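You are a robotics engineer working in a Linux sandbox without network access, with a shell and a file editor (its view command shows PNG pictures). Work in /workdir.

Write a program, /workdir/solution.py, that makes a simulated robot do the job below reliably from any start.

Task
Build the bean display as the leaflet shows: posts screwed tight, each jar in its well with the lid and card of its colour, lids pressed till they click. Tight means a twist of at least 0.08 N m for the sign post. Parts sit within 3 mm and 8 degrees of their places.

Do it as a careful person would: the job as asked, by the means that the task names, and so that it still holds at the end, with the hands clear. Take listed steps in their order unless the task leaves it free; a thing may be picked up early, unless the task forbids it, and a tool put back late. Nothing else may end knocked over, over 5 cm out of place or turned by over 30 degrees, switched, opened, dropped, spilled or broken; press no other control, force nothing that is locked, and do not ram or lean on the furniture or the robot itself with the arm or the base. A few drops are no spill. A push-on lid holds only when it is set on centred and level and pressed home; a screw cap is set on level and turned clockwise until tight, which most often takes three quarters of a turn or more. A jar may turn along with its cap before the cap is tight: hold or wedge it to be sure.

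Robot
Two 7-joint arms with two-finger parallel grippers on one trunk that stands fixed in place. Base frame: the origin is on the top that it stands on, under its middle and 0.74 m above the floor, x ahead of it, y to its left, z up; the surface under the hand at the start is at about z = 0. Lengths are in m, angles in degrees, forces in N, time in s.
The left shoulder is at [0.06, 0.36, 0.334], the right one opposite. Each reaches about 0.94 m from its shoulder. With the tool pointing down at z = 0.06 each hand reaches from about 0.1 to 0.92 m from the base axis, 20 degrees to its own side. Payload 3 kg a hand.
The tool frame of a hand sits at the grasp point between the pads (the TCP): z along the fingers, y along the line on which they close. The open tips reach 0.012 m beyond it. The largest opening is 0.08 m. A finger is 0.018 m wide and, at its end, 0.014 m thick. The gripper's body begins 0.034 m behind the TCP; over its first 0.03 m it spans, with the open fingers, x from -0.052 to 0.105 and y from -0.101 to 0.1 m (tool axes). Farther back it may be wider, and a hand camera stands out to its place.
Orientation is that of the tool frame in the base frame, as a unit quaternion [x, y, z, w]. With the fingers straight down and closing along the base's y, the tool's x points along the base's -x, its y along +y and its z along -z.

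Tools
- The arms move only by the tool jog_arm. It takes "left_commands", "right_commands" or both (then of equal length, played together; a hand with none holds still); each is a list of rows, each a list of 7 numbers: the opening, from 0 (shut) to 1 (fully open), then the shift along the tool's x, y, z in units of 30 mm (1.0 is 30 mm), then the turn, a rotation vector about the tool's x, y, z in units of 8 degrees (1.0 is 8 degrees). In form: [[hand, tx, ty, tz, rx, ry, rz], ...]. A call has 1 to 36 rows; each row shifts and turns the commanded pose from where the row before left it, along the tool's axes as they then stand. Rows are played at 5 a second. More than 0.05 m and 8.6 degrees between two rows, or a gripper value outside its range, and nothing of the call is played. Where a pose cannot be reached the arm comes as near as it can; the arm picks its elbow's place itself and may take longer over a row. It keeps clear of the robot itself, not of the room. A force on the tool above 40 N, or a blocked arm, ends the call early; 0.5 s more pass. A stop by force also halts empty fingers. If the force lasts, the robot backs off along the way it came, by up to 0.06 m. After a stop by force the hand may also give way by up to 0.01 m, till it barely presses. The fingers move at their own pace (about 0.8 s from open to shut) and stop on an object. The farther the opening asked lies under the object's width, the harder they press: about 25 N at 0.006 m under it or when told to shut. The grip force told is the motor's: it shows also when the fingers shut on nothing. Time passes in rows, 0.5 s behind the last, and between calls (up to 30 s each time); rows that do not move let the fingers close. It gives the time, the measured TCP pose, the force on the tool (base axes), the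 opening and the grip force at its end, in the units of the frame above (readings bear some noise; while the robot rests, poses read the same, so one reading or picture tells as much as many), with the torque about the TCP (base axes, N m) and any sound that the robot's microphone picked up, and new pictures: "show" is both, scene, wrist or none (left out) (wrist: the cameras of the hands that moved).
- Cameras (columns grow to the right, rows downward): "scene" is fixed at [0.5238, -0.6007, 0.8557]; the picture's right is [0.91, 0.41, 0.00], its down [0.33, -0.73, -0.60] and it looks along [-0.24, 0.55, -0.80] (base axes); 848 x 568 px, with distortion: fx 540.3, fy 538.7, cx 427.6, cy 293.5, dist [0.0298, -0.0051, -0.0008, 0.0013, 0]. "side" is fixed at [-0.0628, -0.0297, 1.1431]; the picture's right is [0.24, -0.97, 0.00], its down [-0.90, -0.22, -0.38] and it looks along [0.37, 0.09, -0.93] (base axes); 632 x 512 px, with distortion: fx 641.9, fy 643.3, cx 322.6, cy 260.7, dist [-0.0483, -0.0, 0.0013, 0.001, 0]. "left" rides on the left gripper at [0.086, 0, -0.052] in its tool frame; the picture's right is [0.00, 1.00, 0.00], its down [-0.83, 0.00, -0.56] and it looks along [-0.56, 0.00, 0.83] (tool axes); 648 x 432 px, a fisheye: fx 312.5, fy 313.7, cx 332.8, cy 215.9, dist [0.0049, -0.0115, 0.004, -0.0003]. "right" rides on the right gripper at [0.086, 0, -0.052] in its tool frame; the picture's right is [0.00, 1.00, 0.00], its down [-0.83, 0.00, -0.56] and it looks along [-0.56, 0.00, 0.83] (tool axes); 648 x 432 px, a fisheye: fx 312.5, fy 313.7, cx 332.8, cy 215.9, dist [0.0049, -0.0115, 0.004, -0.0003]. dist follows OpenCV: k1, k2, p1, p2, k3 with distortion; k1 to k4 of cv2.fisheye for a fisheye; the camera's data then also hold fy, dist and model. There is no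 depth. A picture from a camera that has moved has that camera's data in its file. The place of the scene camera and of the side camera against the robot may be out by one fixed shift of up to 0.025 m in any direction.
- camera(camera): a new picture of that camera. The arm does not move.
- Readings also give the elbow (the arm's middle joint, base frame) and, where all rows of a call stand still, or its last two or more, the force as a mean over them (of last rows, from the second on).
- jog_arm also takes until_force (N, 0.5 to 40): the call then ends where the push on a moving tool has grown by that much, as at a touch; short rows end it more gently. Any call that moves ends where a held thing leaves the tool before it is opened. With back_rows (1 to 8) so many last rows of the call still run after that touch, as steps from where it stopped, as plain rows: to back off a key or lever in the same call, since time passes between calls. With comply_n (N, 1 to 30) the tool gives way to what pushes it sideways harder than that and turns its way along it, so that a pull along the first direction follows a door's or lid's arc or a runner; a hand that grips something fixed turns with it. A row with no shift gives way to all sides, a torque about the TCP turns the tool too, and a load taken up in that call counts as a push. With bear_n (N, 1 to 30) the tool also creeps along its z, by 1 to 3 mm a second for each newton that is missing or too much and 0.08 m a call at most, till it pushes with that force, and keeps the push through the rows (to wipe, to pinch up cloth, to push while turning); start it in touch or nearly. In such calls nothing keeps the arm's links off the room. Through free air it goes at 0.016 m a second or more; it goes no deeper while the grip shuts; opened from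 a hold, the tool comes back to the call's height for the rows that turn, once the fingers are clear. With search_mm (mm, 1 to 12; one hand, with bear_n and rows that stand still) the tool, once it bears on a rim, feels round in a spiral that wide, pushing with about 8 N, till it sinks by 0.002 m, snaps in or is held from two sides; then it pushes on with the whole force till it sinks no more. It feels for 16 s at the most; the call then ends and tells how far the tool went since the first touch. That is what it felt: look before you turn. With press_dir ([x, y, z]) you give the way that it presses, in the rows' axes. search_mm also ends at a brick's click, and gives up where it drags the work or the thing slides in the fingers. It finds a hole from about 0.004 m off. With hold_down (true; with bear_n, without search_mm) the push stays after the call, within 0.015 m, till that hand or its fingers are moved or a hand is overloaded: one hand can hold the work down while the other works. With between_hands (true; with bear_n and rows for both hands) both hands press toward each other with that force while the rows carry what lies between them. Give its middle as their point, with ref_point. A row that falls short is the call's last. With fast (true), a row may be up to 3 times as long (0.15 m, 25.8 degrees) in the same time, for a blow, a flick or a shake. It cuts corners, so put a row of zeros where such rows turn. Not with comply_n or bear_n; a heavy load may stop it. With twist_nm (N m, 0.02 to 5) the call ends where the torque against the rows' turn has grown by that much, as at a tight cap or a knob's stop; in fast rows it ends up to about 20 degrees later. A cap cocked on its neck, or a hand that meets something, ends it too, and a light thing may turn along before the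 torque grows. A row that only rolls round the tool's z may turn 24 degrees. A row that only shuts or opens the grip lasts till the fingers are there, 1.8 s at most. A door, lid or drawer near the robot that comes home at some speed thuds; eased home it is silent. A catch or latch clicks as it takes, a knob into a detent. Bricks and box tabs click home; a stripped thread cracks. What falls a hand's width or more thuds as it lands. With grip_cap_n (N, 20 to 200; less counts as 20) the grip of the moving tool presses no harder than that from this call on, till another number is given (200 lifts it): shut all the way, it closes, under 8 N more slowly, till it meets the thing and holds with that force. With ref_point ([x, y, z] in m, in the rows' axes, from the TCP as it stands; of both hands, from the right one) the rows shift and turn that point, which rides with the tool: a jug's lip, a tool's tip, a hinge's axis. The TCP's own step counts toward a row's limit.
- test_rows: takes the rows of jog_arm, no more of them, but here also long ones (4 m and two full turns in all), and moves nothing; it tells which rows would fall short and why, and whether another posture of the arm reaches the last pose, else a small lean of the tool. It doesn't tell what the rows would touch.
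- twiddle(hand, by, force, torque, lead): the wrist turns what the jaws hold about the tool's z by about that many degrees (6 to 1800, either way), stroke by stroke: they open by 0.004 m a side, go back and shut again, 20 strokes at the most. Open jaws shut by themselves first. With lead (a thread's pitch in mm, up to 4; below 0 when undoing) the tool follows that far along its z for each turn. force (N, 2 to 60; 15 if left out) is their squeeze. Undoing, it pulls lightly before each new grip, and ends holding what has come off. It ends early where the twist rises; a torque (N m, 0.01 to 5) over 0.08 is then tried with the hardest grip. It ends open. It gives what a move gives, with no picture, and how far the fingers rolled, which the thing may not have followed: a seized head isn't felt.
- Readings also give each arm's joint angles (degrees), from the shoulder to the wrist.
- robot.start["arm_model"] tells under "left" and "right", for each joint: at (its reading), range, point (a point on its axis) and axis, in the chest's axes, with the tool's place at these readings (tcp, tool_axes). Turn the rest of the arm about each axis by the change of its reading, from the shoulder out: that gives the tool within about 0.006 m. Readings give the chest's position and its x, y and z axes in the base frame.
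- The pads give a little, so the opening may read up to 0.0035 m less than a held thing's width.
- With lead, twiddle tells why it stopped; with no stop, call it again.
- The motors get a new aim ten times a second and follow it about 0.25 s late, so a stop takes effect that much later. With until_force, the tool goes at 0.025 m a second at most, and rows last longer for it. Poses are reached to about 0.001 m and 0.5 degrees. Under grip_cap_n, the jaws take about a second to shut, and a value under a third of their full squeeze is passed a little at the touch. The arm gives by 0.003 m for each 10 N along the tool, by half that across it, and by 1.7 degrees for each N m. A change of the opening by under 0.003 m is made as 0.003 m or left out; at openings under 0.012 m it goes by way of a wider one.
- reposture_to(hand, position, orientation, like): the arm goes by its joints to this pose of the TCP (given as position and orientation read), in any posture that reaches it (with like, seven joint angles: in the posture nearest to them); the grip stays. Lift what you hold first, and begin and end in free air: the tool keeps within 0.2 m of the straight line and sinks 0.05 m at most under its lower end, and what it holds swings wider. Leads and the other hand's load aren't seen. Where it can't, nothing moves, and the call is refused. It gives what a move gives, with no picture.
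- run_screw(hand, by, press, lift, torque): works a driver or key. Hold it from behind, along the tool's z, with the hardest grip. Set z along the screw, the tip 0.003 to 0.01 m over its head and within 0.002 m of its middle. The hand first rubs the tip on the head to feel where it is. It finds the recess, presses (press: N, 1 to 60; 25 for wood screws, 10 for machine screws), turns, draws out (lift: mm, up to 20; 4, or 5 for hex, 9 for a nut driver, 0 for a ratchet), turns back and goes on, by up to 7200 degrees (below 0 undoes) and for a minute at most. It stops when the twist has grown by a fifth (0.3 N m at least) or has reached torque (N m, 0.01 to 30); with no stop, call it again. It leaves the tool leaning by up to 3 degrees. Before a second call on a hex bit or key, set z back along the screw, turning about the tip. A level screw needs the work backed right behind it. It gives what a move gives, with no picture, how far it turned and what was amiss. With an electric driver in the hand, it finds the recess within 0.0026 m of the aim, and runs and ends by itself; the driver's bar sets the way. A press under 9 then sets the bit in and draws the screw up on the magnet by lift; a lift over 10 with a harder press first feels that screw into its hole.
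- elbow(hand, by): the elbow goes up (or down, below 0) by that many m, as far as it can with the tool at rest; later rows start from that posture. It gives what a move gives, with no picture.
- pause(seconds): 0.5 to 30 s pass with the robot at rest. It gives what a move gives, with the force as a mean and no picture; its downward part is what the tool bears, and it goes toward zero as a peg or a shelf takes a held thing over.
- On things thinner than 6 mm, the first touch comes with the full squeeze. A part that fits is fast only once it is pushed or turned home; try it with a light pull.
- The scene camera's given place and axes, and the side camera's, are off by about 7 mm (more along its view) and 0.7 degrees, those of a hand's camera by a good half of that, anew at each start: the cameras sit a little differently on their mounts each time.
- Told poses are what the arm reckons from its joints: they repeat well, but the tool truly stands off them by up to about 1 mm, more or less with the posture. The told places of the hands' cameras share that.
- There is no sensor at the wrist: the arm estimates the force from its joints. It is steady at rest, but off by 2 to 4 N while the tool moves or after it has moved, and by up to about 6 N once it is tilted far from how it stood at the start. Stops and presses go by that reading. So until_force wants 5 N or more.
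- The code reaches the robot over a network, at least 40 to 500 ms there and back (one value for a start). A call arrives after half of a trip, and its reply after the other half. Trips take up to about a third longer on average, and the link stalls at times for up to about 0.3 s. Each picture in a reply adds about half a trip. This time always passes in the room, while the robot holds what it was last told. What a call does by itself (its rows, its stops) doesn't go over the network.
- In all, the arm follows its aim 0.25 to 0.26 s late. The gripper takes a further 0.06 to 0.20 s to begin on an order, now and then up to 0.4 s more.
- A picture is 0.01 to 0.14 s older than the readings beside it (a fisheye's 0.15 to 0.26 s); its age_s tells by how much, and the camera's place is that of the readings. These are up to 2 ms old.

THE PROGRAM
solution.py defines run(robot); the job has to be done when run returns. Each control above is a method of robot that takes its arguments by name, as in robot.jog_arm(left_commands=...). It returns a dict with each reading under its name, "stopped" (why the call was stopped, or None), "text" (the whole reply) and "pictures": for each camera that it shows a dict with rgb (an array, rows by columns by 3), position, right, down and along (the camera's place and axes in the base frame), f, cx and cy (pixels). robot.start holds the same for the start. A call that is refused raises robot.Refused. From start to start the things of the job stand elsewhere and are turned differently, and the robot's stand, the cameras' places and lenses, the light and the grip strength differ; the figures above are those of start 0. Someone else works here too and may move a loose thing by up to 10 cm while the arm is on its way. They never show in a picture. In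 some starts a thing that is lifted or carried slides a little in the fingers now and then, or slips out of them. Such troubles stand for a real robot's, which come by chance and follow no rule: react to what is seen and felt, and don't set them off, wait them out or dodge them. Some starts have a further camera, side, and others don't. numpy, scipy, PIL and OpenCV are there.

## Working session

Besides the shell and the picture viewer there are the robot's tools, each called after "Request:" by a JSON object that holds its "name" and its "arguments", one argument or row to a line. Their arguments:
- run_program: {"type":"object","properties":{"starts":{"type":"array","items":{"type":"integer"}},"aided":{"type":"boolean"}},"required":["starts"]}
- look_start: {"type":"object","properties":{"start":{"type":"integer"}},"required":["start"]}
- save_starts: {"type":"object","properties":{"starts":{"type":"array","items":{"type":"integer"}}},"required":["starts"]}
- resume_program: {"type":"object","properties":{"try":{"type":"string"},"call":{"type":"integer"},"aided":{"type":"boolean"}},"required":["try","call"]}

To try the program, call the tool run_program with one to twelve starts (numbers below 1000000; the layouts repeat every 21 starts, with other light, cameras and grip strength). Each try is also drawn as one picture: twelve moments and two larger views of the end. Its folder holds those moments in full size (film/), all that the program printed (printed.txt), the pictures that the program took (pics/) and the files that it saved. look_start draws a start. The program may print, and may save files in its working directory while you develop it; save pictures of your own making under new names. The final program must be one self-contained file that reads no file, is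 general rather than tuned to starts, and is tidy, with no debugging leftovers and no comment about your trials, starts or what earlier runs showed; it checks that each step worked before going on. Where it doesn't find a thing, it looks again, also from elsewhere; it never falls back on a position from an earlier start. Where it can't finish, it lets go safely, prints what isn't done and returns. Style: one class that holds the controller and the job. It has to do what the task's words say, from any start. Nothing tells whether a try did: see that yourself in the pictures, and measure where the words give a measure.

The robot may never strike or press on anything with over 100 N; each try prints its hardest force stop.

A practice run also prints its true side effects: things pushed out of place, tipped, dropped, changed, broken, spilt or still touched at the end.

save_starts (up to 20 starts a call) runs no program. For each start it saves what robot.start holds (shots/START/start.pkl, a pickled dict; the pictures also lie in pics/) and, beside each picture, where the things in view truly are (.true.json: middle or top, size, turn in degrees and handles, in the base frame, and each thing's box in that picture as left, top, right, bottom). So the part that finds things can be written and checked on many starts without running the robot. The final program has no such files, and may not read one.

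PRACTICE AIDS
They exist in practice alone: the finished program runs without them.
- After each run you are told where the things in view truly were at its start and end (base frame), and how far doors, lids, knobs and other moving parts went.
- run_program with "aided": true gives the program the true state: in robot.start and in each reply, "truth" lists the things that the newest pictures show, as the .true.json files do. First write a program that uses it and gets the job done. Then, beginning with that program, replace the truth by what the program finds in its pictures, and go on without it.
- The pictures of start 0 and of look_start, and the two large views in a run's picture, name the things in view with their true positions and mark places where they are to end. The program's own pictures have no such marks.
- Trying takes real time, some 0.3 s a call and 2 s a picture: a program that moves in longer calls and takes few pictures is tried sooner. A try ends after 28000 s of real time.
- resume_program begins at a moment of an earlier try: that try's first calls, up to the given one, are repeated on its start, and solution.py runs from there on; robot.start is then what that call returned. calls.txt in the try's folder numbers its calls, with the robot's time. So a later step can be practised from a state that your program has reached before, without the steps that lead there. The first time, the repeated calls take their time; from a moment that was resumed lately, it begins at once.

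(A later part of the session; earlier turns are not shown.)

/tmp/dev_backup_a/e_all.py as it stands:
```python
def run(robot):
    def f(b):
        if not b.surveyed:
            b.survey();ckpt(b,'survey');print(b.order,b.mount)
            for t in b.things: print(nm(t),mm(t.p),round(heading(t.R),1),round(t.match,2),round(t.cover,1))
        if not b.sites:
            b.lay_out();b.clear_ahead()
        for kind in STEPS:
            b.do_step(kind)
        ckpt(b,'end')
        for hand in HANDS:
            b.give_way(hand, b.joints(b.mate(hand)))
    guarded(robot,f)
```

```bash
cd /workdir && cat dev/p5_plan.py dev/p6_handle.py
```

```text
    # ------------------------------------------------------------------------------------ planning

    def stances(self, hand, thing, grips, play, solids):
        """For those of some equally wide grips that have one, the easiest way for a hand to come straight down to a thing."""
        how, arm = HANDLING[thing.kind], self.arms[hand]
        p, R = (np.concatenate(column) for column in zip(*(tool_at(thing, grip, how.turns) for grip in grips)))
        rise = (how.depth + RISE) * UP
        balls = hand_balls(hand, max(grips[0].width + play, NARROWEST))
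        clear, cost = np.flatnonzero((R[:, 2] @ balls[:, :3].T - balls[:, 3]).min(1) + p[:, 2] > 0), np.zeros(len(p))
        centres = balls[:, :3] @ np.swapaxes(R[clear], 1, 2) + p[clear, None]
        near = [body for body in solids + FEET if distance_to(body, p[0]) < 0.25]
        for body in sorted(near, key=lambda body: distance_to(body, p[0])):
            gap = np.min([gap_to([body], centres + share * rise, balls[:, 3], 0.02)
                          for share in (0, 0.15, 0.4, 0.7, 1)], 0)
            cost[clear] += 3 * (1 - gap / 0.02) ** 4 * (body is not ROOM[0])
            clear, centres = clear[gap > 0.001], centres[gap > 0.001]
            if not len(clear):
                return []
        p, R = p[clear], R[clear]
        above, effort = self.postures_for(hand, p + rise, R, solids)
        below, reached = solve_arm(arm, above, p, R, 12, ease=False)
        reached &= self.arm_gap(hand, below, solids, False) > 0
        middle = middle_of(thing)
        unseen = hidden(middle, p + rise + R @ CAMERA_AT, [body for body in near if distance_to(body, middle) > 0.005])
        cost = (cost[clear] + np.where(reached, (effort + strain(arm, below)) / 2, np.inf) + unseen
                + np.linalg.norm(above - self.joints(hand), axis=1) / 500
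                + sum(6 * np.exp(-((above - tried) ** 2).sum(1) / 40 ** 2) for tried in self.balked[hand]))
        best = {clear[i] // len(how.turns): i for i in np.argsort(-cost) if np.isfinite(cost[i])}
        return [Record(hand=hand, grip=grips[number], turn=how.turns[clear[i] % len(how.turns)], above=above[i],
                       below=below[i], play=play, cost=cost[i]) for number, i in best.items()]

    def putting_stances(self, hand, site, grips, solids):
        released = altered(site, p=site.p + CARD_SLIDE * (site.kind == "card") * UP)
        return self.stances(hand, released, grips, RELEASE_PLAY, solids)

    def plan(self, thing, site, solids):
        """The best stance from which to take a thing so that it can also be put on a site, or None."""
        play, plans = APPROACH_PLAY / (1 + (root(thing) is self.base)), []
        for grips in batches(grips_for(thing.kind) + (rescue_grips(thing.kind) if is_fallen(thing) else [])):
            for hand in HANDS if all(plan.cost > 2 * min(grips[0].cost, 2.5) + 2 for plan in plans) else ():
                takes = self.stances(hand, thing, grips, play, solids + bulk_of(thing))
                puts = takes and self.putting_stances(hand, site, [take.grip for take in takes], solids)
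                plans += [altered(take, cost=take.grip.cost + take.cost + put.cost, site=site, put=put)
                          for take in takes for put in puts if put.grip is take.grip]
        return min(plans, key=lambda plan: plan.cost, default=None)

    def easiest_stance(self, thing, grips, solids):
        """The best stance of either hand from which to grip a thing where it is, or None."""
        stances = [stance for hand in HANDS
                   for stance in self.stances(hand, thing, grips, APPROACH_PLAY, solids + bulk_of(thing))]
        return min(stances, key=lambda stance: stance.cost + stance.grip.cost, default=None)

    def standing_on(self, site):
        return [thing for thing in self.all_of(site.kind) if np.linalg.norm(thing.p - site.p) < 0.012]

    def open_spots(self, thing, R, solids, count):
        """The roomiest sites on the table for a thing that is turned so."""
        spots = np.mgrid[0.12:0.56:0.02, -0.48:0.49:0.02, :1].reshape(3, -1).T + self.base.p * EY
        balls, pattern = balls_of(thing.kind), laid(thing, np.zeros(3), R)
        room = gap_to(solids[1:] + FEET, spots[:, None] + pattern.p + balls[:, :3] @ R.T, balls[:, 3], 0.09)
        chosen = []
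        for i in np.argsort(0.1 * np.linalg.norm(spots - [0.38, self.base.p[1], 0], axis=1) - room):
            if room[i] > 0.015 and len(chosen) < count and all(np.linalg.norm(spots[i] - p) > 0.1 for p in chosen):
                chosen.append(spots[i])
        return [part(thing.kind, p + pattern.p, R, thing.colour) for p in chosen]

    def spare_sites(self, thing, site, solids, lying=False):
        """Where a thing can be put down meanwhile: a card or a post in a free seat, others on open table.

        The sites on which it would lie, if it may, come last.
        """
        if thing.kind in ("card", "post"):
            spares = [altered(other) for other in self.sites + self.berths
                      if other.kind == thing.kind and other is not site and not self.standing_on(other)]
        else:
            spares = self.open_spots(thing, midway([thing], thing.R[:, 1])[1], solids, 5)
        for turn in (0, 180, 90, 270, 45, 225, 135, 315) if lying and thing.kind != "card" else ():
            spares += self.open_spots(thing, spin(UP, turn) @ spin(EY, 90), solids, 2)
        return spares

    def relay(self, thing, site, solids, later, limit=np.inf, lying=False):
        """A plan that takes a thing to a spare site from which, among the later solids, it can go on."""
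        for spare in self.spare_sites(thing, site, solids + later[1:], lying):
            plan = self.plan(thing, spare, solids)
            onward = plan and plan.cost < limit and (
                self.plan(spare, site, later) or is_fallen(spare) and self.relay(spare, site, later, later))
            if onward and onward.cost < limit:
                return plan
        return None

    # ------------------------------------------------------------------------------- keeping track

    def screens(self, thing):
        """The solids that may hide a thing."""
        return self.bulks([thing]) + [piece for other in self.in_hands() if other is not thing
                                      for piece in bulk_of(other, 0.001)]

    def sight(self, views, thing, freedom, error):
        """A copy of a known thing, fitted to views in which it may be off by so much."""
        return fit(views, thing, freedom, error, self.screens(thing))

    def sight_askew(self, views, thing, hand, site):
        """A copy of a thing over or in a site, under a hand, fitted though it may have slid and tipped.

        It counts as having done so only where the pictures speak against the pose that it should have.
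        """
        solids, (tcp, axes) = self.screens(thing), self.pose(hand)
        pivot, play = (tcp, 0.2) if thing is self.held[hand] else (middle_of(thing), 1.5)
        lever = np.linalg.norm(OUTLINES[thing.kind].point @ thing.R.T + thing.p - pivot, axis=1).max()

        def fitted(guess, slack):
            freedom = pivoting(guess, pivot, 0.001 * np.vstack([axes.T, slack * UP]),
                               axes.T * [[play], [max(slack, play)], [play]])
            return fit(views, guess, freedom, 0.003 + 0.001 * slack, solids)

        plain = fitted(thing, 1)
        if (1 - plain.match) * plain.samples < 8:
            return plain
        tips = spin(axes[:, 1], min(np.degrees(0.011 / lever), 20) * np.arange(-3, 4))
        fits = [fitted(altered(thing, p=pivot + tip @ (thing.p - pivot) - slide * UP, R=tip @ thing.R), 5)
                for slide in SLIDES if thing.p[2] - slide > site.p[2] - 0.006 for tip in tips]
        askew = fitted(max((seen for seen in fits if seen.p[2] > site.p[2] - 0.004), key=support, default=plain), 2)
        return askew if askew.match > plain.match + 0.08 and support(askew) > support(plain) + 4 else plain

    def displace(self, thing, p, R):
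        """Puts a thing at a new pose, with what it sits on and all else that sits there or is to."""
        origin, turn, bottom = thing.p, spin(UP, heading(R) - heading(thing.R)), root(thing)
        for other in self.things + self.sites + self.berths:
            if root(other) is bottom:
                other.p, other.R = p + turn @ (other.p - origin), turn @ other.R

    def track_base(self, view):
        """Follows the base, which is loose; False if the view shows that it is not where it was."""
        seen = self.sight([view], self.base, free(0.0015, 0.0015, 0, 0, 0, 0.4), 0.003)
        if seen.match > 0.5 and seen.cover > 0.06:
            self.displace(self.base, seen.p, seen.R)
        return seen.match > 0.3 or seen.cover < 0.1

    def observe(self, hand, things):
        """Both hands' views of what is under one of them; none if the base is not where it was."""
        across, own = self.watch(hand, things), self.look(hand)
        if not self.track_base(own):
            return []
        return [own, self.register(across)] if across else [own]

    def refind_base(self):
        """Finds the base anew, with all that stands on it, after it was moved."""
        p, R, views = self.base.p, self.base.R, []
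        for hand in 2 * [hand for hand in HANDS if self.held[hand] is None]:
            view = self.look_at(hand, p + BASE_TOP * UP, 0.34, views)
            if view:
                views.append(view)
                rough = find_bar(views, "base", "wood", BASE_HALF, BASE_TOP)
                self.displace(self.base, rough.p, rough.R)
                seen = self.sight(views, self.base, sliding(self.base, 0.008), 0.014)
                if seen.match > 0.6 and seen.cover > 0.35:
                    return self.displace(self.base, seen.p, seen.R)
                self.displace(self.base, p, R)
        raise RuntimeError("the base was lost")

    def recognise(self, views, thing):
        """Whether the views show a thing where it was, in a free seat or anywhere else; notes its pose."""
        was, solids = altered(thing), self.bulks([thing])
        seats = [seat for seat in self.sites + self.berths if seat.kind == thing.kind and not self.standing_on(seat)]
        for seat in [was, *seats]:
            settle(thing, seat)
            if self.confirms(views, thing) and certainty(thing) > 0.5:
                return True
        settle(thing, was)
        known = self.bulks([thing, self.base, *self.all_of("holder"), *self.all_of("rack")])

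        def surest(poses):
            return max((seen for seen in poses if certainty(seen) > 0.5 and seen.cover > 1.2 and all(
                distance_to(body, middle_of(seen)) > 0 for body in known)), key=certainty, default=None)

        seen = surest(search(views, thing.kind, thing.colour, solids))
        if not seen or seen.match < 0.75:
            fallen = len(views) > 2 and surest(search_fallen(views, thing, solids, known))
            seen = fallen if not seen or len(views) < 3 or fallen and fallen.match > seen.match + 0.1 else seen
        seen = seen and right_way_up(views, seen, was, solids)
        if seen and thing.host is not None and root(thing) is not self.base and lean(seen.R) < 1:
            self.displace(thing, seen.p, seen.R)
        elif seen:
            settle(thing, seen)
        return bool(seen)

    def relocate(self, thing):
        """Finds a thing anew, first round where it was, and then whatever it may have knocked aside."""
        middle = middle_of(thing) if thing.host else thing.p * [1, 1, 0] + 0.03 * UP
        hands = sorted(HANDS, key=lambda hand: np.linalg.norm(self.pose(hand)[0] - middle))
        for distances in ((0.26, 0.33, 0.3), (0.36, 0.22, 0.28)):
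            views = []
            close = ([self.look_at(hand, middle, distance, views)] for hand in hands for distance in distances)
            for more in itertools.chain(close, self.sweep()):
                views += [view for view in more if view]
                if len(views) > 1 and any(more) and self.recognise(views[-8:], thing):
                    return self.review(views[-8:], thing)
        raise RuntimeError(f"a {thing.kind} was lost")

    def review(self, views, found):
        """Looks for the other loose parts where the views show that they no longer stand."""
        for thing in self.things:
            if thing.kind in STEPS and thing is not found and root(thing) is not self.base:
                seen = self.sight(views, thing, sliding(thing, 0.002), 0.003)
                if seen.match < 0.4 and seen.cover > 1.2:
                    self.recognise(views, thing)

    def confirms(self, views, thing):
        """Whether the views show a thing about where it is thought to be; if so, its place is brought up to date."""
        seen = self.sight(views, thing, sliding(thing, 0.003), 0.005)
        if seen.match > 0.45 and seen.cover > 0.15:
            thing.p, thing.R = seen.p, seen.R
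        thing.match, thing.cover = seen.match, seen.cover
        return seen.match > 0.45 and seen.cover > 0.15

    def holds(self, hand, kind):
        """Whether a thing is still between the shut fingers, if only by a narrower part."""
        return self.width(hand) > 0.8 * HANDLING[kind].width - 0.002

    def sight_load(self, hand, views, site):
        """Measures how a held thing sits between the fingers; returns by how much it had moved in them."""
        thing, (tcp, axes) = self.held[hand], self.pose(hand)
        seen, before = self.sight_askew(views, thing, hand, site), thing.grip
        if seen.match > 0.4:
            thing.grip = altered(before, p=(seen.p - tcp) @ axes, R=axes.T @ seen.R)
        self.in_hands()
        return apart(thing.grip, before)

    # ----------------------------------------------------------------------- taking and letting go

    def descend(self, thing, stance):
        """Goes down from above a thing to its grip; back up, and False, if something is in the way."""
        hand, (p, R) = stance.hand, tool_at(thing, stance.grip, stance.turn)
        if not self.move(hand, p + 0.03 * UP, R, step=0.012, until_force=10)["stopped"]:
            self.move(hand, p, R, step=0.004, until_force=9)
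        arrived = np.linalg.norm(self.pose(hand)[0] - p) < 0.003
        if not arrived:
            self.rise(hand, thing.kind)
        return arrived

    def reach(self, thing, stance):
        """Brings the open fingers round a thing; False if it isn't there or they don't get there."""
        hand, self.stance = stance.hand, stance
        self.set_opening(hand, max(stance.grip.width + stance.play, NARROWEST))
        if self.travel(hand, stance.above):
            views = [self.look(hand)]
            if not self.confirms(views, thing):
                views += filter(None, [self.watch(hand, [thing])])
                if not self.confirms(views, thing) and thing.cover > 0.3:
                    return False
            if self.descend(thing, stance):
                return True
        self.balked[hand].append(stance.above)
        return False

    def take(self, thing, stance):
        """Grips a thing and lifts it; False if it was not caught."""
        hand = stance.hand
        if not self.reach(thing, stance):
            return False
        opening = self.opening[hand]
        self.set_opening(hand, 0, rows=2)
        if abs(self.width(hand) - stance.grip.width + 0.0005) < 0.0025:
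            tcp, axes = self.pose(hand)
            thing.grip = altered(stance.grip, p=np.where(EY, stance.grip.p, (thing.p - tcp) @ axes))
            thing.origin = altered(thing, origin=None)
            self.held[hand], thing.sunk, thing.host = thing, 0.0, None
        else:
            self.set_opening(hand, opening)
        self.rise(hand, thing.kind)
        return self.held[hand] is not None

    def rise(self, hand, kind):
        steps = [0.004] * 5 + [(HANDLING[kind].depth + RISE - 0.02) / 6] * 6
        self.jog(hand, [(step * UP @ self.aim[hand][1], np.zeros(3)) for step in steps])

    def let_go(self, hand):
        thing = self.held[hand]
        self.in_hands()
        self.held[hand] = None
        self.set_opening(hand, max(thing.grip.width + RELEASE_PLAY, NARROWEST), rows=2)
        self.rise(hand, thing.kind)

    # ------------------------------------------------------------------------------------- seating

    def bear(self, hand, force, **options):
        """Presses straight down and takes the load off again; returns the height that the tool sank to."""
        down = -UP @ self.pose(hand)[1]
        self.stand(hand, 12, bear_n=force, press_dir=down.tolist(), **options)
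        height = self.pose(hand)[0][2]
        for _ in range(2):
            self.jog(hand, [(-down * GIVE * max(self.push(hand)[2], 0), np.zeros(3))])
            self.aim[hand] = self.pose(hand)
        return height

    def take_aim(self, hand, site, planned):
        """Brings the held thing over a site; returns the tool's pose that seats it, or None."""
        thing, how = self.held[hand], HANDLING[site.kind]
        for _ in range(4):
            stances = self.putting_stances(hand, site, [thing.grip], self.solids())
            stances += [planned] if planned and apart(thing.grip, planned.grip) < SLID else []
            if not stances or not self.holds(hand, thing.kind):
                break
            stance = self.stance = stances[0]
            if not self.travel(hand, stance.above):
                self.balked[hand].append(stance.above)
                continue
            p, R = tool_at(site, thing.grip, stance.turn)
            self.move(hand, p + (how.depth + HOVER) * UP, R, step=0.012, until_force=10)
            views = self.observe(hand, [*self.in_hands(), site])
            if not self.holds(hand, thing.kind):
                break
            if views and self.sight_load(hand, views, site) < SLID:
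                return tool_at(self.centred(site, views), thing.grip, stance.turn)
            self.rise(hand, thing.kind)
            if not views:
                self.refind_base()
        return None

    def centred(self, site, views):
        """A site as it lies on its jar or its pin, which have some play."""
        if site.host is None or site.host.kind not in ("jar", "post"):
            return site
        host = site.host.thing
        shown = altered(host, kind="pin") if host.kind == "post" else host
        seen = fit(views, shown, sliding(host, 0.001), 0.003, self.screens(host))
        return altered(site, p=np.r_[(seen if seen.match > 0.5 and seen.cover > 0.3 else host).p[:2], site.p[2]])

    def lower(self, hand, site, p, R):
        """Lowers the held thing into its seat, feeling round where it is caught; whether it got in."""
        how = HANDLING[site.kind]
        end = p + CARD_SLIDE * UP if site.kind == "card" else p - 0.002 * UP
        enough = max(end[2], p[2]) + how.short
        for peck in PECKS if site.kind == "post" else PECKS[:1]:
            aside = midway([site], R[:, 1])[1] @ peck
            self.move(hand, p + aside + (how.depth + 0.003) * UP, R, step=0.004, until_force=12)
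            touched = self.move(hand, end + aside, R, step=0.0015, until_force=7)["stopped"]
            height = self.pose(hand)[0][2]
            if height < enough or not touched or not self.holds(hand, site.kind):
                break
        if height > enough and touched and site.kind != "post" and site.host and self.holds(hand, site.kind):
            height = self.bear(hand, 8, search_mm=3)
            if site.kind == "card" and height < end[2]:
                self.move(hand, np.r_[self.aim[hand][0][:2], end[2]], step=0.003)
        return height < enough and self.holds(hand, site.kind)

    def seen_in(self, hand, site):
        """Whether the pictures, too, have the held thing in its seat."""
        views = self.observe(hand, [*self.in_hands(), site])
        if views:
            self.sight_load(hand, views, site)
        return is_in(self.held[hand], site)

    def screw(self, hand):
        """Turns the post between the fingers until it is tight; whether it is."""
        self.give_way(self.mate(hand), self.joints(hand))
        start, rolled, tight = self.pose(hand)[0], 0.0, False
        for force, torque in ((20, 1.2), (20, 1.2), (60, 1.05), (60, 1.05)):
            reply = self.call("twiddle", hand=hand, by=1.25 * THREAD_TURN - min(rolled, THREAD_TURN), force=force,
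                              torque=torque * TIGHT, lead=THREAD_PITCH)
            self.aim[hand], self.opening[hand] = self.pose(hand), self.width(hand)
            rolled += reply.get("fingers rolled", 0)
            tight = "torque asked" in str(reply["stopped"])
            if tight and rolled > 0.9 * THREAD_TURN:
                break
            self.move(hand, np.r_[start[:2], self.aim[hand][0][2]])
        if tight:
            self.call("twiddle", hand=hand, by=40, force=20, torque=1.6 * TIGHT)
            self.aim[hand], self.opening[hand] = self.pose(hand), self.width(hand)
        return tight

    def click(self, hand):
        """Presses the held lid harder and harder until it is heard to snap on; whether it was."""
        for force in CLICK_FORCES:
            self.bear(hand, force)
            if "snap" in self.heard or "click" in self.heard:
                return True
        return False

    def press_home(self, hand, card):
        """Pushes a card down with the shut fingertips, as near its middle as they can get; whether it is home."""
        self.set_opening(hand, 0)
        R = self.aim[hand][1]
        tip = R @ [-0.009 * np.sign(R[2, 0].round(1)), 0, 0.012]
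        shifts = np.array([0, 1, -1, 2, -2, 3, -3, 4, -4]) * 0.006
        goals = card.p + 2 * CARD_HALF[2] * UP - tip + shifts[:, None] * card.R[:, 1]
        gaps = np.min([self.hand_gap(self.load_balls(hand), goals + rise * UP, np.tile(R, (len(goals), 1, 1)),
                                     self.solids([card])) for rise in (0, 0.015, 0.03, 0.05)], 0)
        goal = goals[np.argmax(np.minimum(gaps, 0.003) - 0.01 * np.abs(shifts))]
        self.move(hand, np.r_[goal[:2], self.aim[hand][0][2]], until_force=10)
        self.move(hand, goal + 0.016 * UP, step=0.012, until_force=10)
        touched = self.move(hand, goal - 0.004 * UP, step=0.0012, until_force=6)["stopped"]
        height = self.pose(hand)[0][2]
        if touched and height > goal[2] + 0.002:
            height = self.bear(hand, 14)
        self.rise(hand, "card")
        return bool(touched) and height < goal[2] + 0.0025

    def put(self, hand, site, planned=None):
        """Seats the held thing on a site, makes it fast where that is its place, and lets go."""
        thing, self.heard = self.held[hand], ""
        final = any(site is other for other in self.sites)
        for _ in range(4):
            aim = self.take_aim(hand, site, planned)
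            if aim is None:
                return False
            seated = self.lower(hand, site, *aim) and self.seen_in(hand, site)
            if seated and final and site.kind == "lid":
                seated = self.click(hand)
            if seated:
                if final and site.kind == "post" and apart(thing.grip, grips_for("post")[0]) < SLID:
                    site.tight = self.screw(hand)
                self.let_go(hand)
                settle(thing, site)
                thing.parked = not final and thing.kind == "post" and site.host is not None
                return True
            self.rise(hand, site.kind)
        self.balked[hand].append(self.stance.above)
        return False
```

```bash
cd /workdir && cat dev/p7_job.py dev/p9_run.py; cat dev/rtest.py; cat dev/e_mix.py; cat dev/e_all.py
```

```text
    # ------------------------------------------------------------------------------------- the job

    def lay_out(self):
        """The sites of all the parts, in the leaflet's order."""
        def site(kind, colour, host, x, y, z):
            return altered(part(kind, self.base.p + self.base.R @ [x, y, z], self.base.R, colour),
                           host=host, thing=None, tight=False)

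        stations, ends, floor = list(zip(self.order, STATIONS)), (HOLE_Y, -HOLE_Y), BASE_TOP - WELL_DEPTH
        posts = [site("post", None, self.base, HOLE_X, y, BASE_TOP) for y in ends]
        jars = [site("jar", colour, self.base, WELL_X, y, floor) for colour, y in stations]
        lids = [site("lid", jar.colour, jar, WELL_X, y, floor + JAR_HEIGHT - LID_DEPTH)
                for jar, y in zip(jars, STATIONS)]
        cards = [site("card", colour, self.base, SLOT_X, y, BASE_TOP - SLOT_DEPTH) for colour, y in stations]
        finials = [site("finial", None, post, HOLE_X, y, BASE_TOP + WOOD + PIN - FINIAL_DEPTH)
                   for post, y in zip(posts, ends)]
        self.sites = [*posts, *jars, *lids, *cards, site("sign", None, self.base, HOLE_X, 0, BASE_TOP + WOOD), *finials]

    def open_sites(self, kind):
        return [site for site in self.sites if site.kind == kind and site.thing is None]

    def parts_for(self, site):
        """The parts that may go to a site: of its colour, not yet built in, and with no other in the way."""
        return [thing for thing in self.all_of(site.kind) if thing.colour == site.colour
                and not any(other.thing is thing for other in self.sites)
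                and all(other is thing and not thing.parked for other in self.standing_on(site))]

    def built_before(self, kind, shift):
        """The solids that the display will have when a kind's turn comes, if the base is shifted so."""
        built = [self.base, *(site for site in self.sites if site.kind in STEPS[:STEPS.index(kind)])]
        return [piece for site in built for piece in bulk_of(altered(site, p=site.p + shift))]

    def clear_ahead(self, shift):
        """Moves parts that the growing display would hem in to open table."""
        for kind in ("lid", "sign", "finial"):
            gone = [thing for thing in self.things if thing.kind in STEPS[:STEPS.index(kind)]]
            for thing in self.all_of(kind):
                later = self.solids(gone + [thing]) + self.built_before(kind, shift)
                site = next(site for site in self.sites if (site.kind, site.colour) == (kind, thing.colour))
                if not any(self.easiest_stance(thing, grips, later)
                           for grips in (grips_for(kind)[:3], grips_for(kind)[3:])):
                    for _ in range(3):
                        plan = self.relay(thing, altered(site, p=site.p + shift), self.solids([thing]), later)
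                        if plan is None or self.carry_out(thing, plan):
                            break

    def slides(self, host, point, length):
        """The shifts of the rack or the base that take a point away from the robot, and how cramped each leaves it."""
        shifts, balls = length * spin(UP, [0, 30, -30, 55, -55]) @ off_robot(point), balls_of(host.kind)
        others = self.bulks([thing for thing in self.things if root(thing) is host])
        room = gap_to(others, (host.p + shifts)[:, None] + balls[:, :3] @ host.R.T, balls[:, 3], 0.008)
        return shifts, 1 - room / 0.008

    def drag(self, hand, host, shift):
        """Slides the rack or the base, which the fingers have hold of."""
        start = self.pose(hand)[0]
        self.move(hand, self.aim[hand][0] + shift, step=0.004, until_force=24 if host is self.base else 14)
        self.displace(host, host.p + (self.pose(hand)[0] - start) * [1, 1, 0], host.R)

    def slot_cost(self, slot, shift):
        """How hard it would be to put a card in its slot, with some room to spare, if the base were shifted so."""
        shift = shift - 0.003 * off_robot(slot.p)
        solids = self.solids(self.things) + self.built_before("card", shift)
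        for grips in (grips_for("card")[:20], grips_for("card")[20:]):
            costs = [stance.cost + stance.grip.cost for hand in HANDS
                     for stance in self.putting_stances(hand, altered(slot, p=slot.p + shift), grips, solids)]
            if costs:
                return min(costs)
        return np.inf

    def slide_base(self, jar, shift):
        """Slides the empty base, with the fingers in a jar's well."""
        stances = [stance for hand in HANDS for stance in self.stances(
            hand, altered(jar, kind="well"), grips_for("well")[:1], 0, self.solids([self.base]))]
        for stance in sorted(stances, key=lambda stance: stance.cost):
            if self.travel(stance.hand, stance.above):
                self.set_opening(stance.hand, HANDLING["well"].width)
                if self.track_base(self.look(stance.hand)) and self.descend(altered(jar, kind="well"), stance):
                    self.drag(stance.hand, self.base, shift)
                    self.rise(stance.hand, "well")
                return self.refind_base()

    def make_room(self):
        """Slides the base off where the robot itself keeps the hands from a slot, and clears its surroundings."""
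        still, origin, slots = np.zeros(3), self.base.p, self.open_sites("card")
        for jar, slot in 2 * list(zip(self.open_sites("jar"), slots)):
            length = min(SHIFT, MOST_SHIFT - np.linalg.norm(self.base.p - origin))
            if length > 0.01 and self.slot_cost(slot, still) > AWKWARD_SLOT:
                shifts, cramped = self.slides(self.base, slot.p, length)
                costs = cramped + [max(self.slot_cost(other, shift) for other in slots) for shift in shifts]
                self.clear_ahead(shifts[costs.argmin()])
                self.slide_base(jar, shifts[costs.argmin()])
        self.clear_ahead(still)

    def slide_rack(self):
        """Where the robot itself keeps the hands from a card, slides the rack off by another card."""
        pairs = [(card, site) for site in self.open_sites("card") for card in self.parts_for(site)]
        stuck = [card for card, site in pairs if not (
            self.plan(card, site, self.solids([card])) or self.relay(card, site, *2 * [self.solids([card])]))]
        handles = [(card, self.easiest_stance(card, grips_for("card"), self.solids([card])))
                   for card, _ in pairs if stuck and card.host is stuck[0].host]
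        for card, stance in sorted((pair for pair in handles if pair[1]), key=lambda pair: pair[1].cost):
            if self.reach(card, stance):
                hand, opening = stance.hand, self.opening[stance.hand]
                self.set_opening(hand, 0, rows=2)
                shifts, cramped = self.slides(card.host, stuck[0].p, SHIFT)
                self.drag(hand, card.host, shifts[cramped.argmin()])
                self.set_opening(hand, opening, rows=2)
                self.rise(hand, "card")
                return

    def choose(self, sites):
        """The part to move next and its plan. The hardest goes first, while there are free seats for a relay."""
        plans = [[(thing, plan) for thing in self.parts_for(site)
                  if (plan := self.plan(thing, site, self.solids([thing])))] for site in sites]
        least = [min((plan.cost for _, plan in pairs), default=np.inf) for pairs in plans]
        for i in np.argsort(least)[::-1]:
            for thing in self.parts_for(sites[i]) if least[i] > AWKWARD_PLAN else ():
                solids = self.solids([thing])
                plan = self.relay(thing, sites[i], solids, solids, least[i] - 1, is_fallen(thing) and not plans[i])
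                if plan:
                    return thing, plan
        direct = [pair for pairs in plans for pair in pairs]

        def cost(pair):
            thing, plan = pair
            rivals = [other for rival, other in direct if rival is not thing and other.site is not plan.site]
            rest = min((other.cost for other in rivals), default=50) if thing.colour is None else -2 * plan.cost
            return plan.cost + rest - 100 * (root(thing) is self.base)

        return min(direct, key=cost, default=None)

    def stow(self, hand, plan):
        """Puts the held thing back, or else down wherever its grip allows."""
        thing = self.held[hand]
        places = [(thing.origin, plan)] if lean(thing.origin.R) < 3 else []
        places += [(spare, None) for spare in self.spare_sites(thing, plan.site, self.solids(), is_fallen(thing.origin))]
        return any(self.holds(hand, thing.kind) and self.put(hand, *place) for place in places)

    def carry_out(self, thing, plan):
        """Takes a thing to the plan's site; where that fails, puts it down or finds out where it now is."""
        hand = plan.hand
        if self.take(thing, plan) and self.put(hand, plan.site, plan.put):
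            return True
        if self.held[hand] is not None and self.stow(hand, plan):
            self.balked[hand].append(plan.above)
            return False
        if self.held[hand] is not None:
            if self.holds(hand, thing.kind):
                raise RuntimeError(f"a {thing.kind} could be neither seated nor put down")
            self.in_hands()
            self.held[hand] = None
        self.relocate(thing)
        return False

    def tighten(self, post, site):
        """Grips a post that stands in its hole from straight above, and screws it tight."""
        for _ in range(3):
            stance = not site.tight and self.easiest_stance(post, grips_for("post")[:1], self.solids([post]))
            if stance and self.reach(post, stance):
                site.tight = self.screw(stance.hand)
                self.rise(stance.hand, "post")
                self.track_base(self.look(stance.hand))
        if not site.tight:
            raise RuntimeError("a post could not be screwed tight")

    def finish(self, thing, site, hand):
        """Checks a part that was just let go on its site, and screws or presses it home; whether it is."""
        views = self.observe(hand, [thing])
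        seen = views and self.sight_askew(views, thing, hand, site)
        if not views:
            self.refind_base()
        if not (seen and seen.match > 0.45 and seen.cover > 0.15):
            self.relocate(thing)
            seen, views = thing, []
        if not is_in(seen, site):
            thing.p, thing.R = seen.p, seen.R
            return False
        if site.kind == "post":
            self.tighten(thing, site)
        if site.kind == "card":
            home, high = (self.sight(views, altered(thing, p=site.p + lift * UP), sliding(thing, 0.001), 0.002)
                          for lift in (0, CARD_SLIDE))
            if seen.p[2] > site.p[2] + 0.0015 or support(home) < support(high) + 5:
                return self.travel(hand, self.stance.above) and self.press_home(hand, thing)
        return True

    def do_step(self, kind):
        """Builds in all the parts of one kind."""
        for _ in range(14):
            sites = self.open_sites(kind)
            choice = sites and self.choose(sites)
            if not choice:
                break
            thing, plan = choice
            if (self.carry_out(thing, plan) and any(plan.site is site for site in sites)
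                    and self.finish(thing, plan.site, plan.hand)):
                plan.site.thing = thing
        if self.open_sites(kind):
            raise RuntimeError(f"no way was found to seat each {kind}")

    def assemble(self):
        for kind in STEPS:
            if kind == "card":
                self.slide_rack()
            self.do_step(kind)

    def withdraw(self):
        """Sets down what a hand still holds, and takes both hands away from the work."""
        for hand, thing in self.held.items():
            if thing is not None:
                for site in [thing.origin, *self.spare_sites(thing, None, self.solids())]:
                    stances = self.putting_stances(hand, site, [thing.grip], self.solids())
                    if stances and self.travel(hand, stances[0].above):
                        break
                self.move(hand, self.aim[hand][0] * [1, 1, 0], step=0.01, until_force=7)
                self.let_go(hand)
        for hand in 2 * HANDS:
            self.give_way(hand, self.joints(self.mate(hand)))

    def build(self):
        try:
            self.survey()
            self.lay_out()
            self.make_room()
            self.assemble()
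            print("The display is built.")
        except (RuntimeError, self.robot.Refused) as trouble:
            undone = [f"{site.colour or 'a'} {site.kind}" for site in self.sites if site.thing is None]
            print(f"Stopped, as {trouble}. Not built in: {', '.join(undone) or 'all parts'}.")
        self.withdraw()


def run(robot):
    BeanDisplay(robot).build()
"""rtest.py RUN first_shot kind colour: replays recognise on the logged views"""
from fake import *
HALF={'post':.072,'jar':.031,'lid':.0075,'card':.023,'sign':.0225,'finial':.013}
def setup(run):
    D=raw(run);S=D['shots'];b=state(run,'survey');b.mount=D['mount'];b.grey=D['grey']
    def view(i):
        s=S[i];b.readings=s['read'];pic={**s['pic'],'rgb':cv2.imdecode(s['pic']['rgb'],1)}
        b.things=pickle.loads(s['things']);b.base=b.things[0];b.held={h:None for h in HANDS}
        b.stand=lambda *a,**k:{'pictures':{s['cam']:pic}}
        v=b.look(s['cam']);v.truth=s['truth'];return v
    return b,view
def report(t,V):
    c=t.p+t.R[:,2]*HALF[t.kind];T=[u for v in V[-2:] for u in v.truth if u['name'].split()[-1]==t.kind]
    u=min(T,key=lambda u:np.linalg.norm(u['centre']-c),default=None)
    return f"{t.kind} c{(c*1000).round()} lean {lean(t.R):.0f} axis {t.R[:,2]}"+(f" TRUE d{((u['centre']-c)*1000).round(1)} tilt {u['tilt']}" if u else '')
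def replay(run,first,kind,colour=None,n=6,idx=None,plan=True):
    b,view=setup(run);V=[]
    for i in range(first,first+n):
        V.append(view(i))
        if len(V)<2: continue
        C=[t for t in b.all_of(kind) if t.colour==colour];t=C[idx] if idx is not None else max(C,key=lambda t:(t.host is None)*t.p[2]);b.lay_out()
        t0=time.time();ok=b.recognise(V[-8:],t);print(run,len(V),ok,f'{time.time()-t0:.0f}s',report(t,V) if ok else '',flush=True)
        if ok:
            old=[(u,u.p) for u in b.things];t0=time.time();b.review(V,t);print('  review',f'{time.time()-t0:.0f}s',[report(u,V) for u,p in old if u.p is not p])
            return b,t,V
def showplan(b,t):
    for k in range(4):
        site=[s for s in b.sites if (s.kind,s.colour)==(t.kind,t.colour) and not b.standing_on(s)][0];t0=time.time();S=b.solids([t])
        pl=b.plan(t,site,S) or b.relay(t,site,S,S,lying=is_fallen(t))
        if not pl: print('  NO PLAN',f'{time.time()-t0:.0f}s');return
        R=pl.grip.R.T;print('  plan',pl.hand,f'pitch {np.degrees(np.arctan2(R[2,0],-R[2,2])):.0f} w{pl.grip.width} at',(-R@pl.grip.p*1000).round(),f'cost {pl.cost:.1f} ->',(pl.site.p*1000).round(),f'lean {lean(pl.site.R):.0f} {time.time()-t0:.0f}s',flush=True)
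        if pl.site is site: return
        settle(t,pl.site)
if __name__=='__main__':
    r=replay(sys.argv[1],int(sys.argv[2]),*sys.argv[3:])
    if r:
        for t in r[0].things:
            if t is r[1] or t.kind in STEPS and is_fallen(t): showplan(r[0],t)
def run(robot):
    global STEPS
    key=round(robot.start['pictures']['scene']['f'],1) if 'pictures' in robot.start else 0
    def f(b):
        global STEPS
        try:
            if not b.surveyed:
                b.survey();ckpt(b,'survey');print(b.order,[(mm(m[:3]),m[3:]) for m in b.mount.values()])
                for t in b.things: print(nm(t),mm(t.p),round(heading(t.R),1),round(t.match,2),round(t.cover,1))
            if not b.sites: b.lay_out()
            if key in (540.3,719.7):
                w=['hop','rise'][::1 if key==540.3 else -1];b.drops={'post':w[:],'finial':w[:]}
                b.make_room()
                for k in('post','sign','finial'): b.do_step(k)
                return
            if key in (609.0,595.2):
                for i,t in enumerate(sorted(b.things,key=lambda t:t.kind)):
                    if t.kind in('jar','lid','card','sign'):
                        site=[u for u in b.sites if (u.kind,u.colour)==(t.kind,t.colour)][0];plan=b.plan(t,site,b.solids([t]))
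                        if plan:
                            b.drops={t.kind:['hop' if (i+(key==609.0))%2 else 'rise']};p,R=t.p,t.R
                            if b.take(t,plan):
                                if b.drops[t.kind]: b.travel(plan.hand,plan.put.above)
                                b.in_hands();b.held[plan.hand]=None;t.p=t.p*[1,1,0];t.R=R
                                b.look_at(plan.hand,t.p+.02*UP,.26);b.look_at(b.mate(plan.hand),t.p+.02*UP,.26)
                return
            if b.open_sites('post'): b.make_room()
            b.assemble()
            ckpt(b,'end');print('DONE')
        finally:
            b.withdraw()
    guarded(robot,f)
def run(robot):
    def f(b):
        try:
            if not b.surveyed:
                b.survey();ckpt(b,'survey');print(b.order,[(mm(m[:3]),m[3:]) for m in b.mount.values()])
                for t in b.things: print(nm(t),mm(t.p),round(heading(t.R),1),round(t.match,2),round(t.cover,1))
            if not b.sites: b.lay_out()
            if b.open_sites('post'): b.make_room()
            b.assemble()
            ckpt(b,'end');print('DONE')
        finally:
            b.withdraw()
    guarded(robot,f)
```

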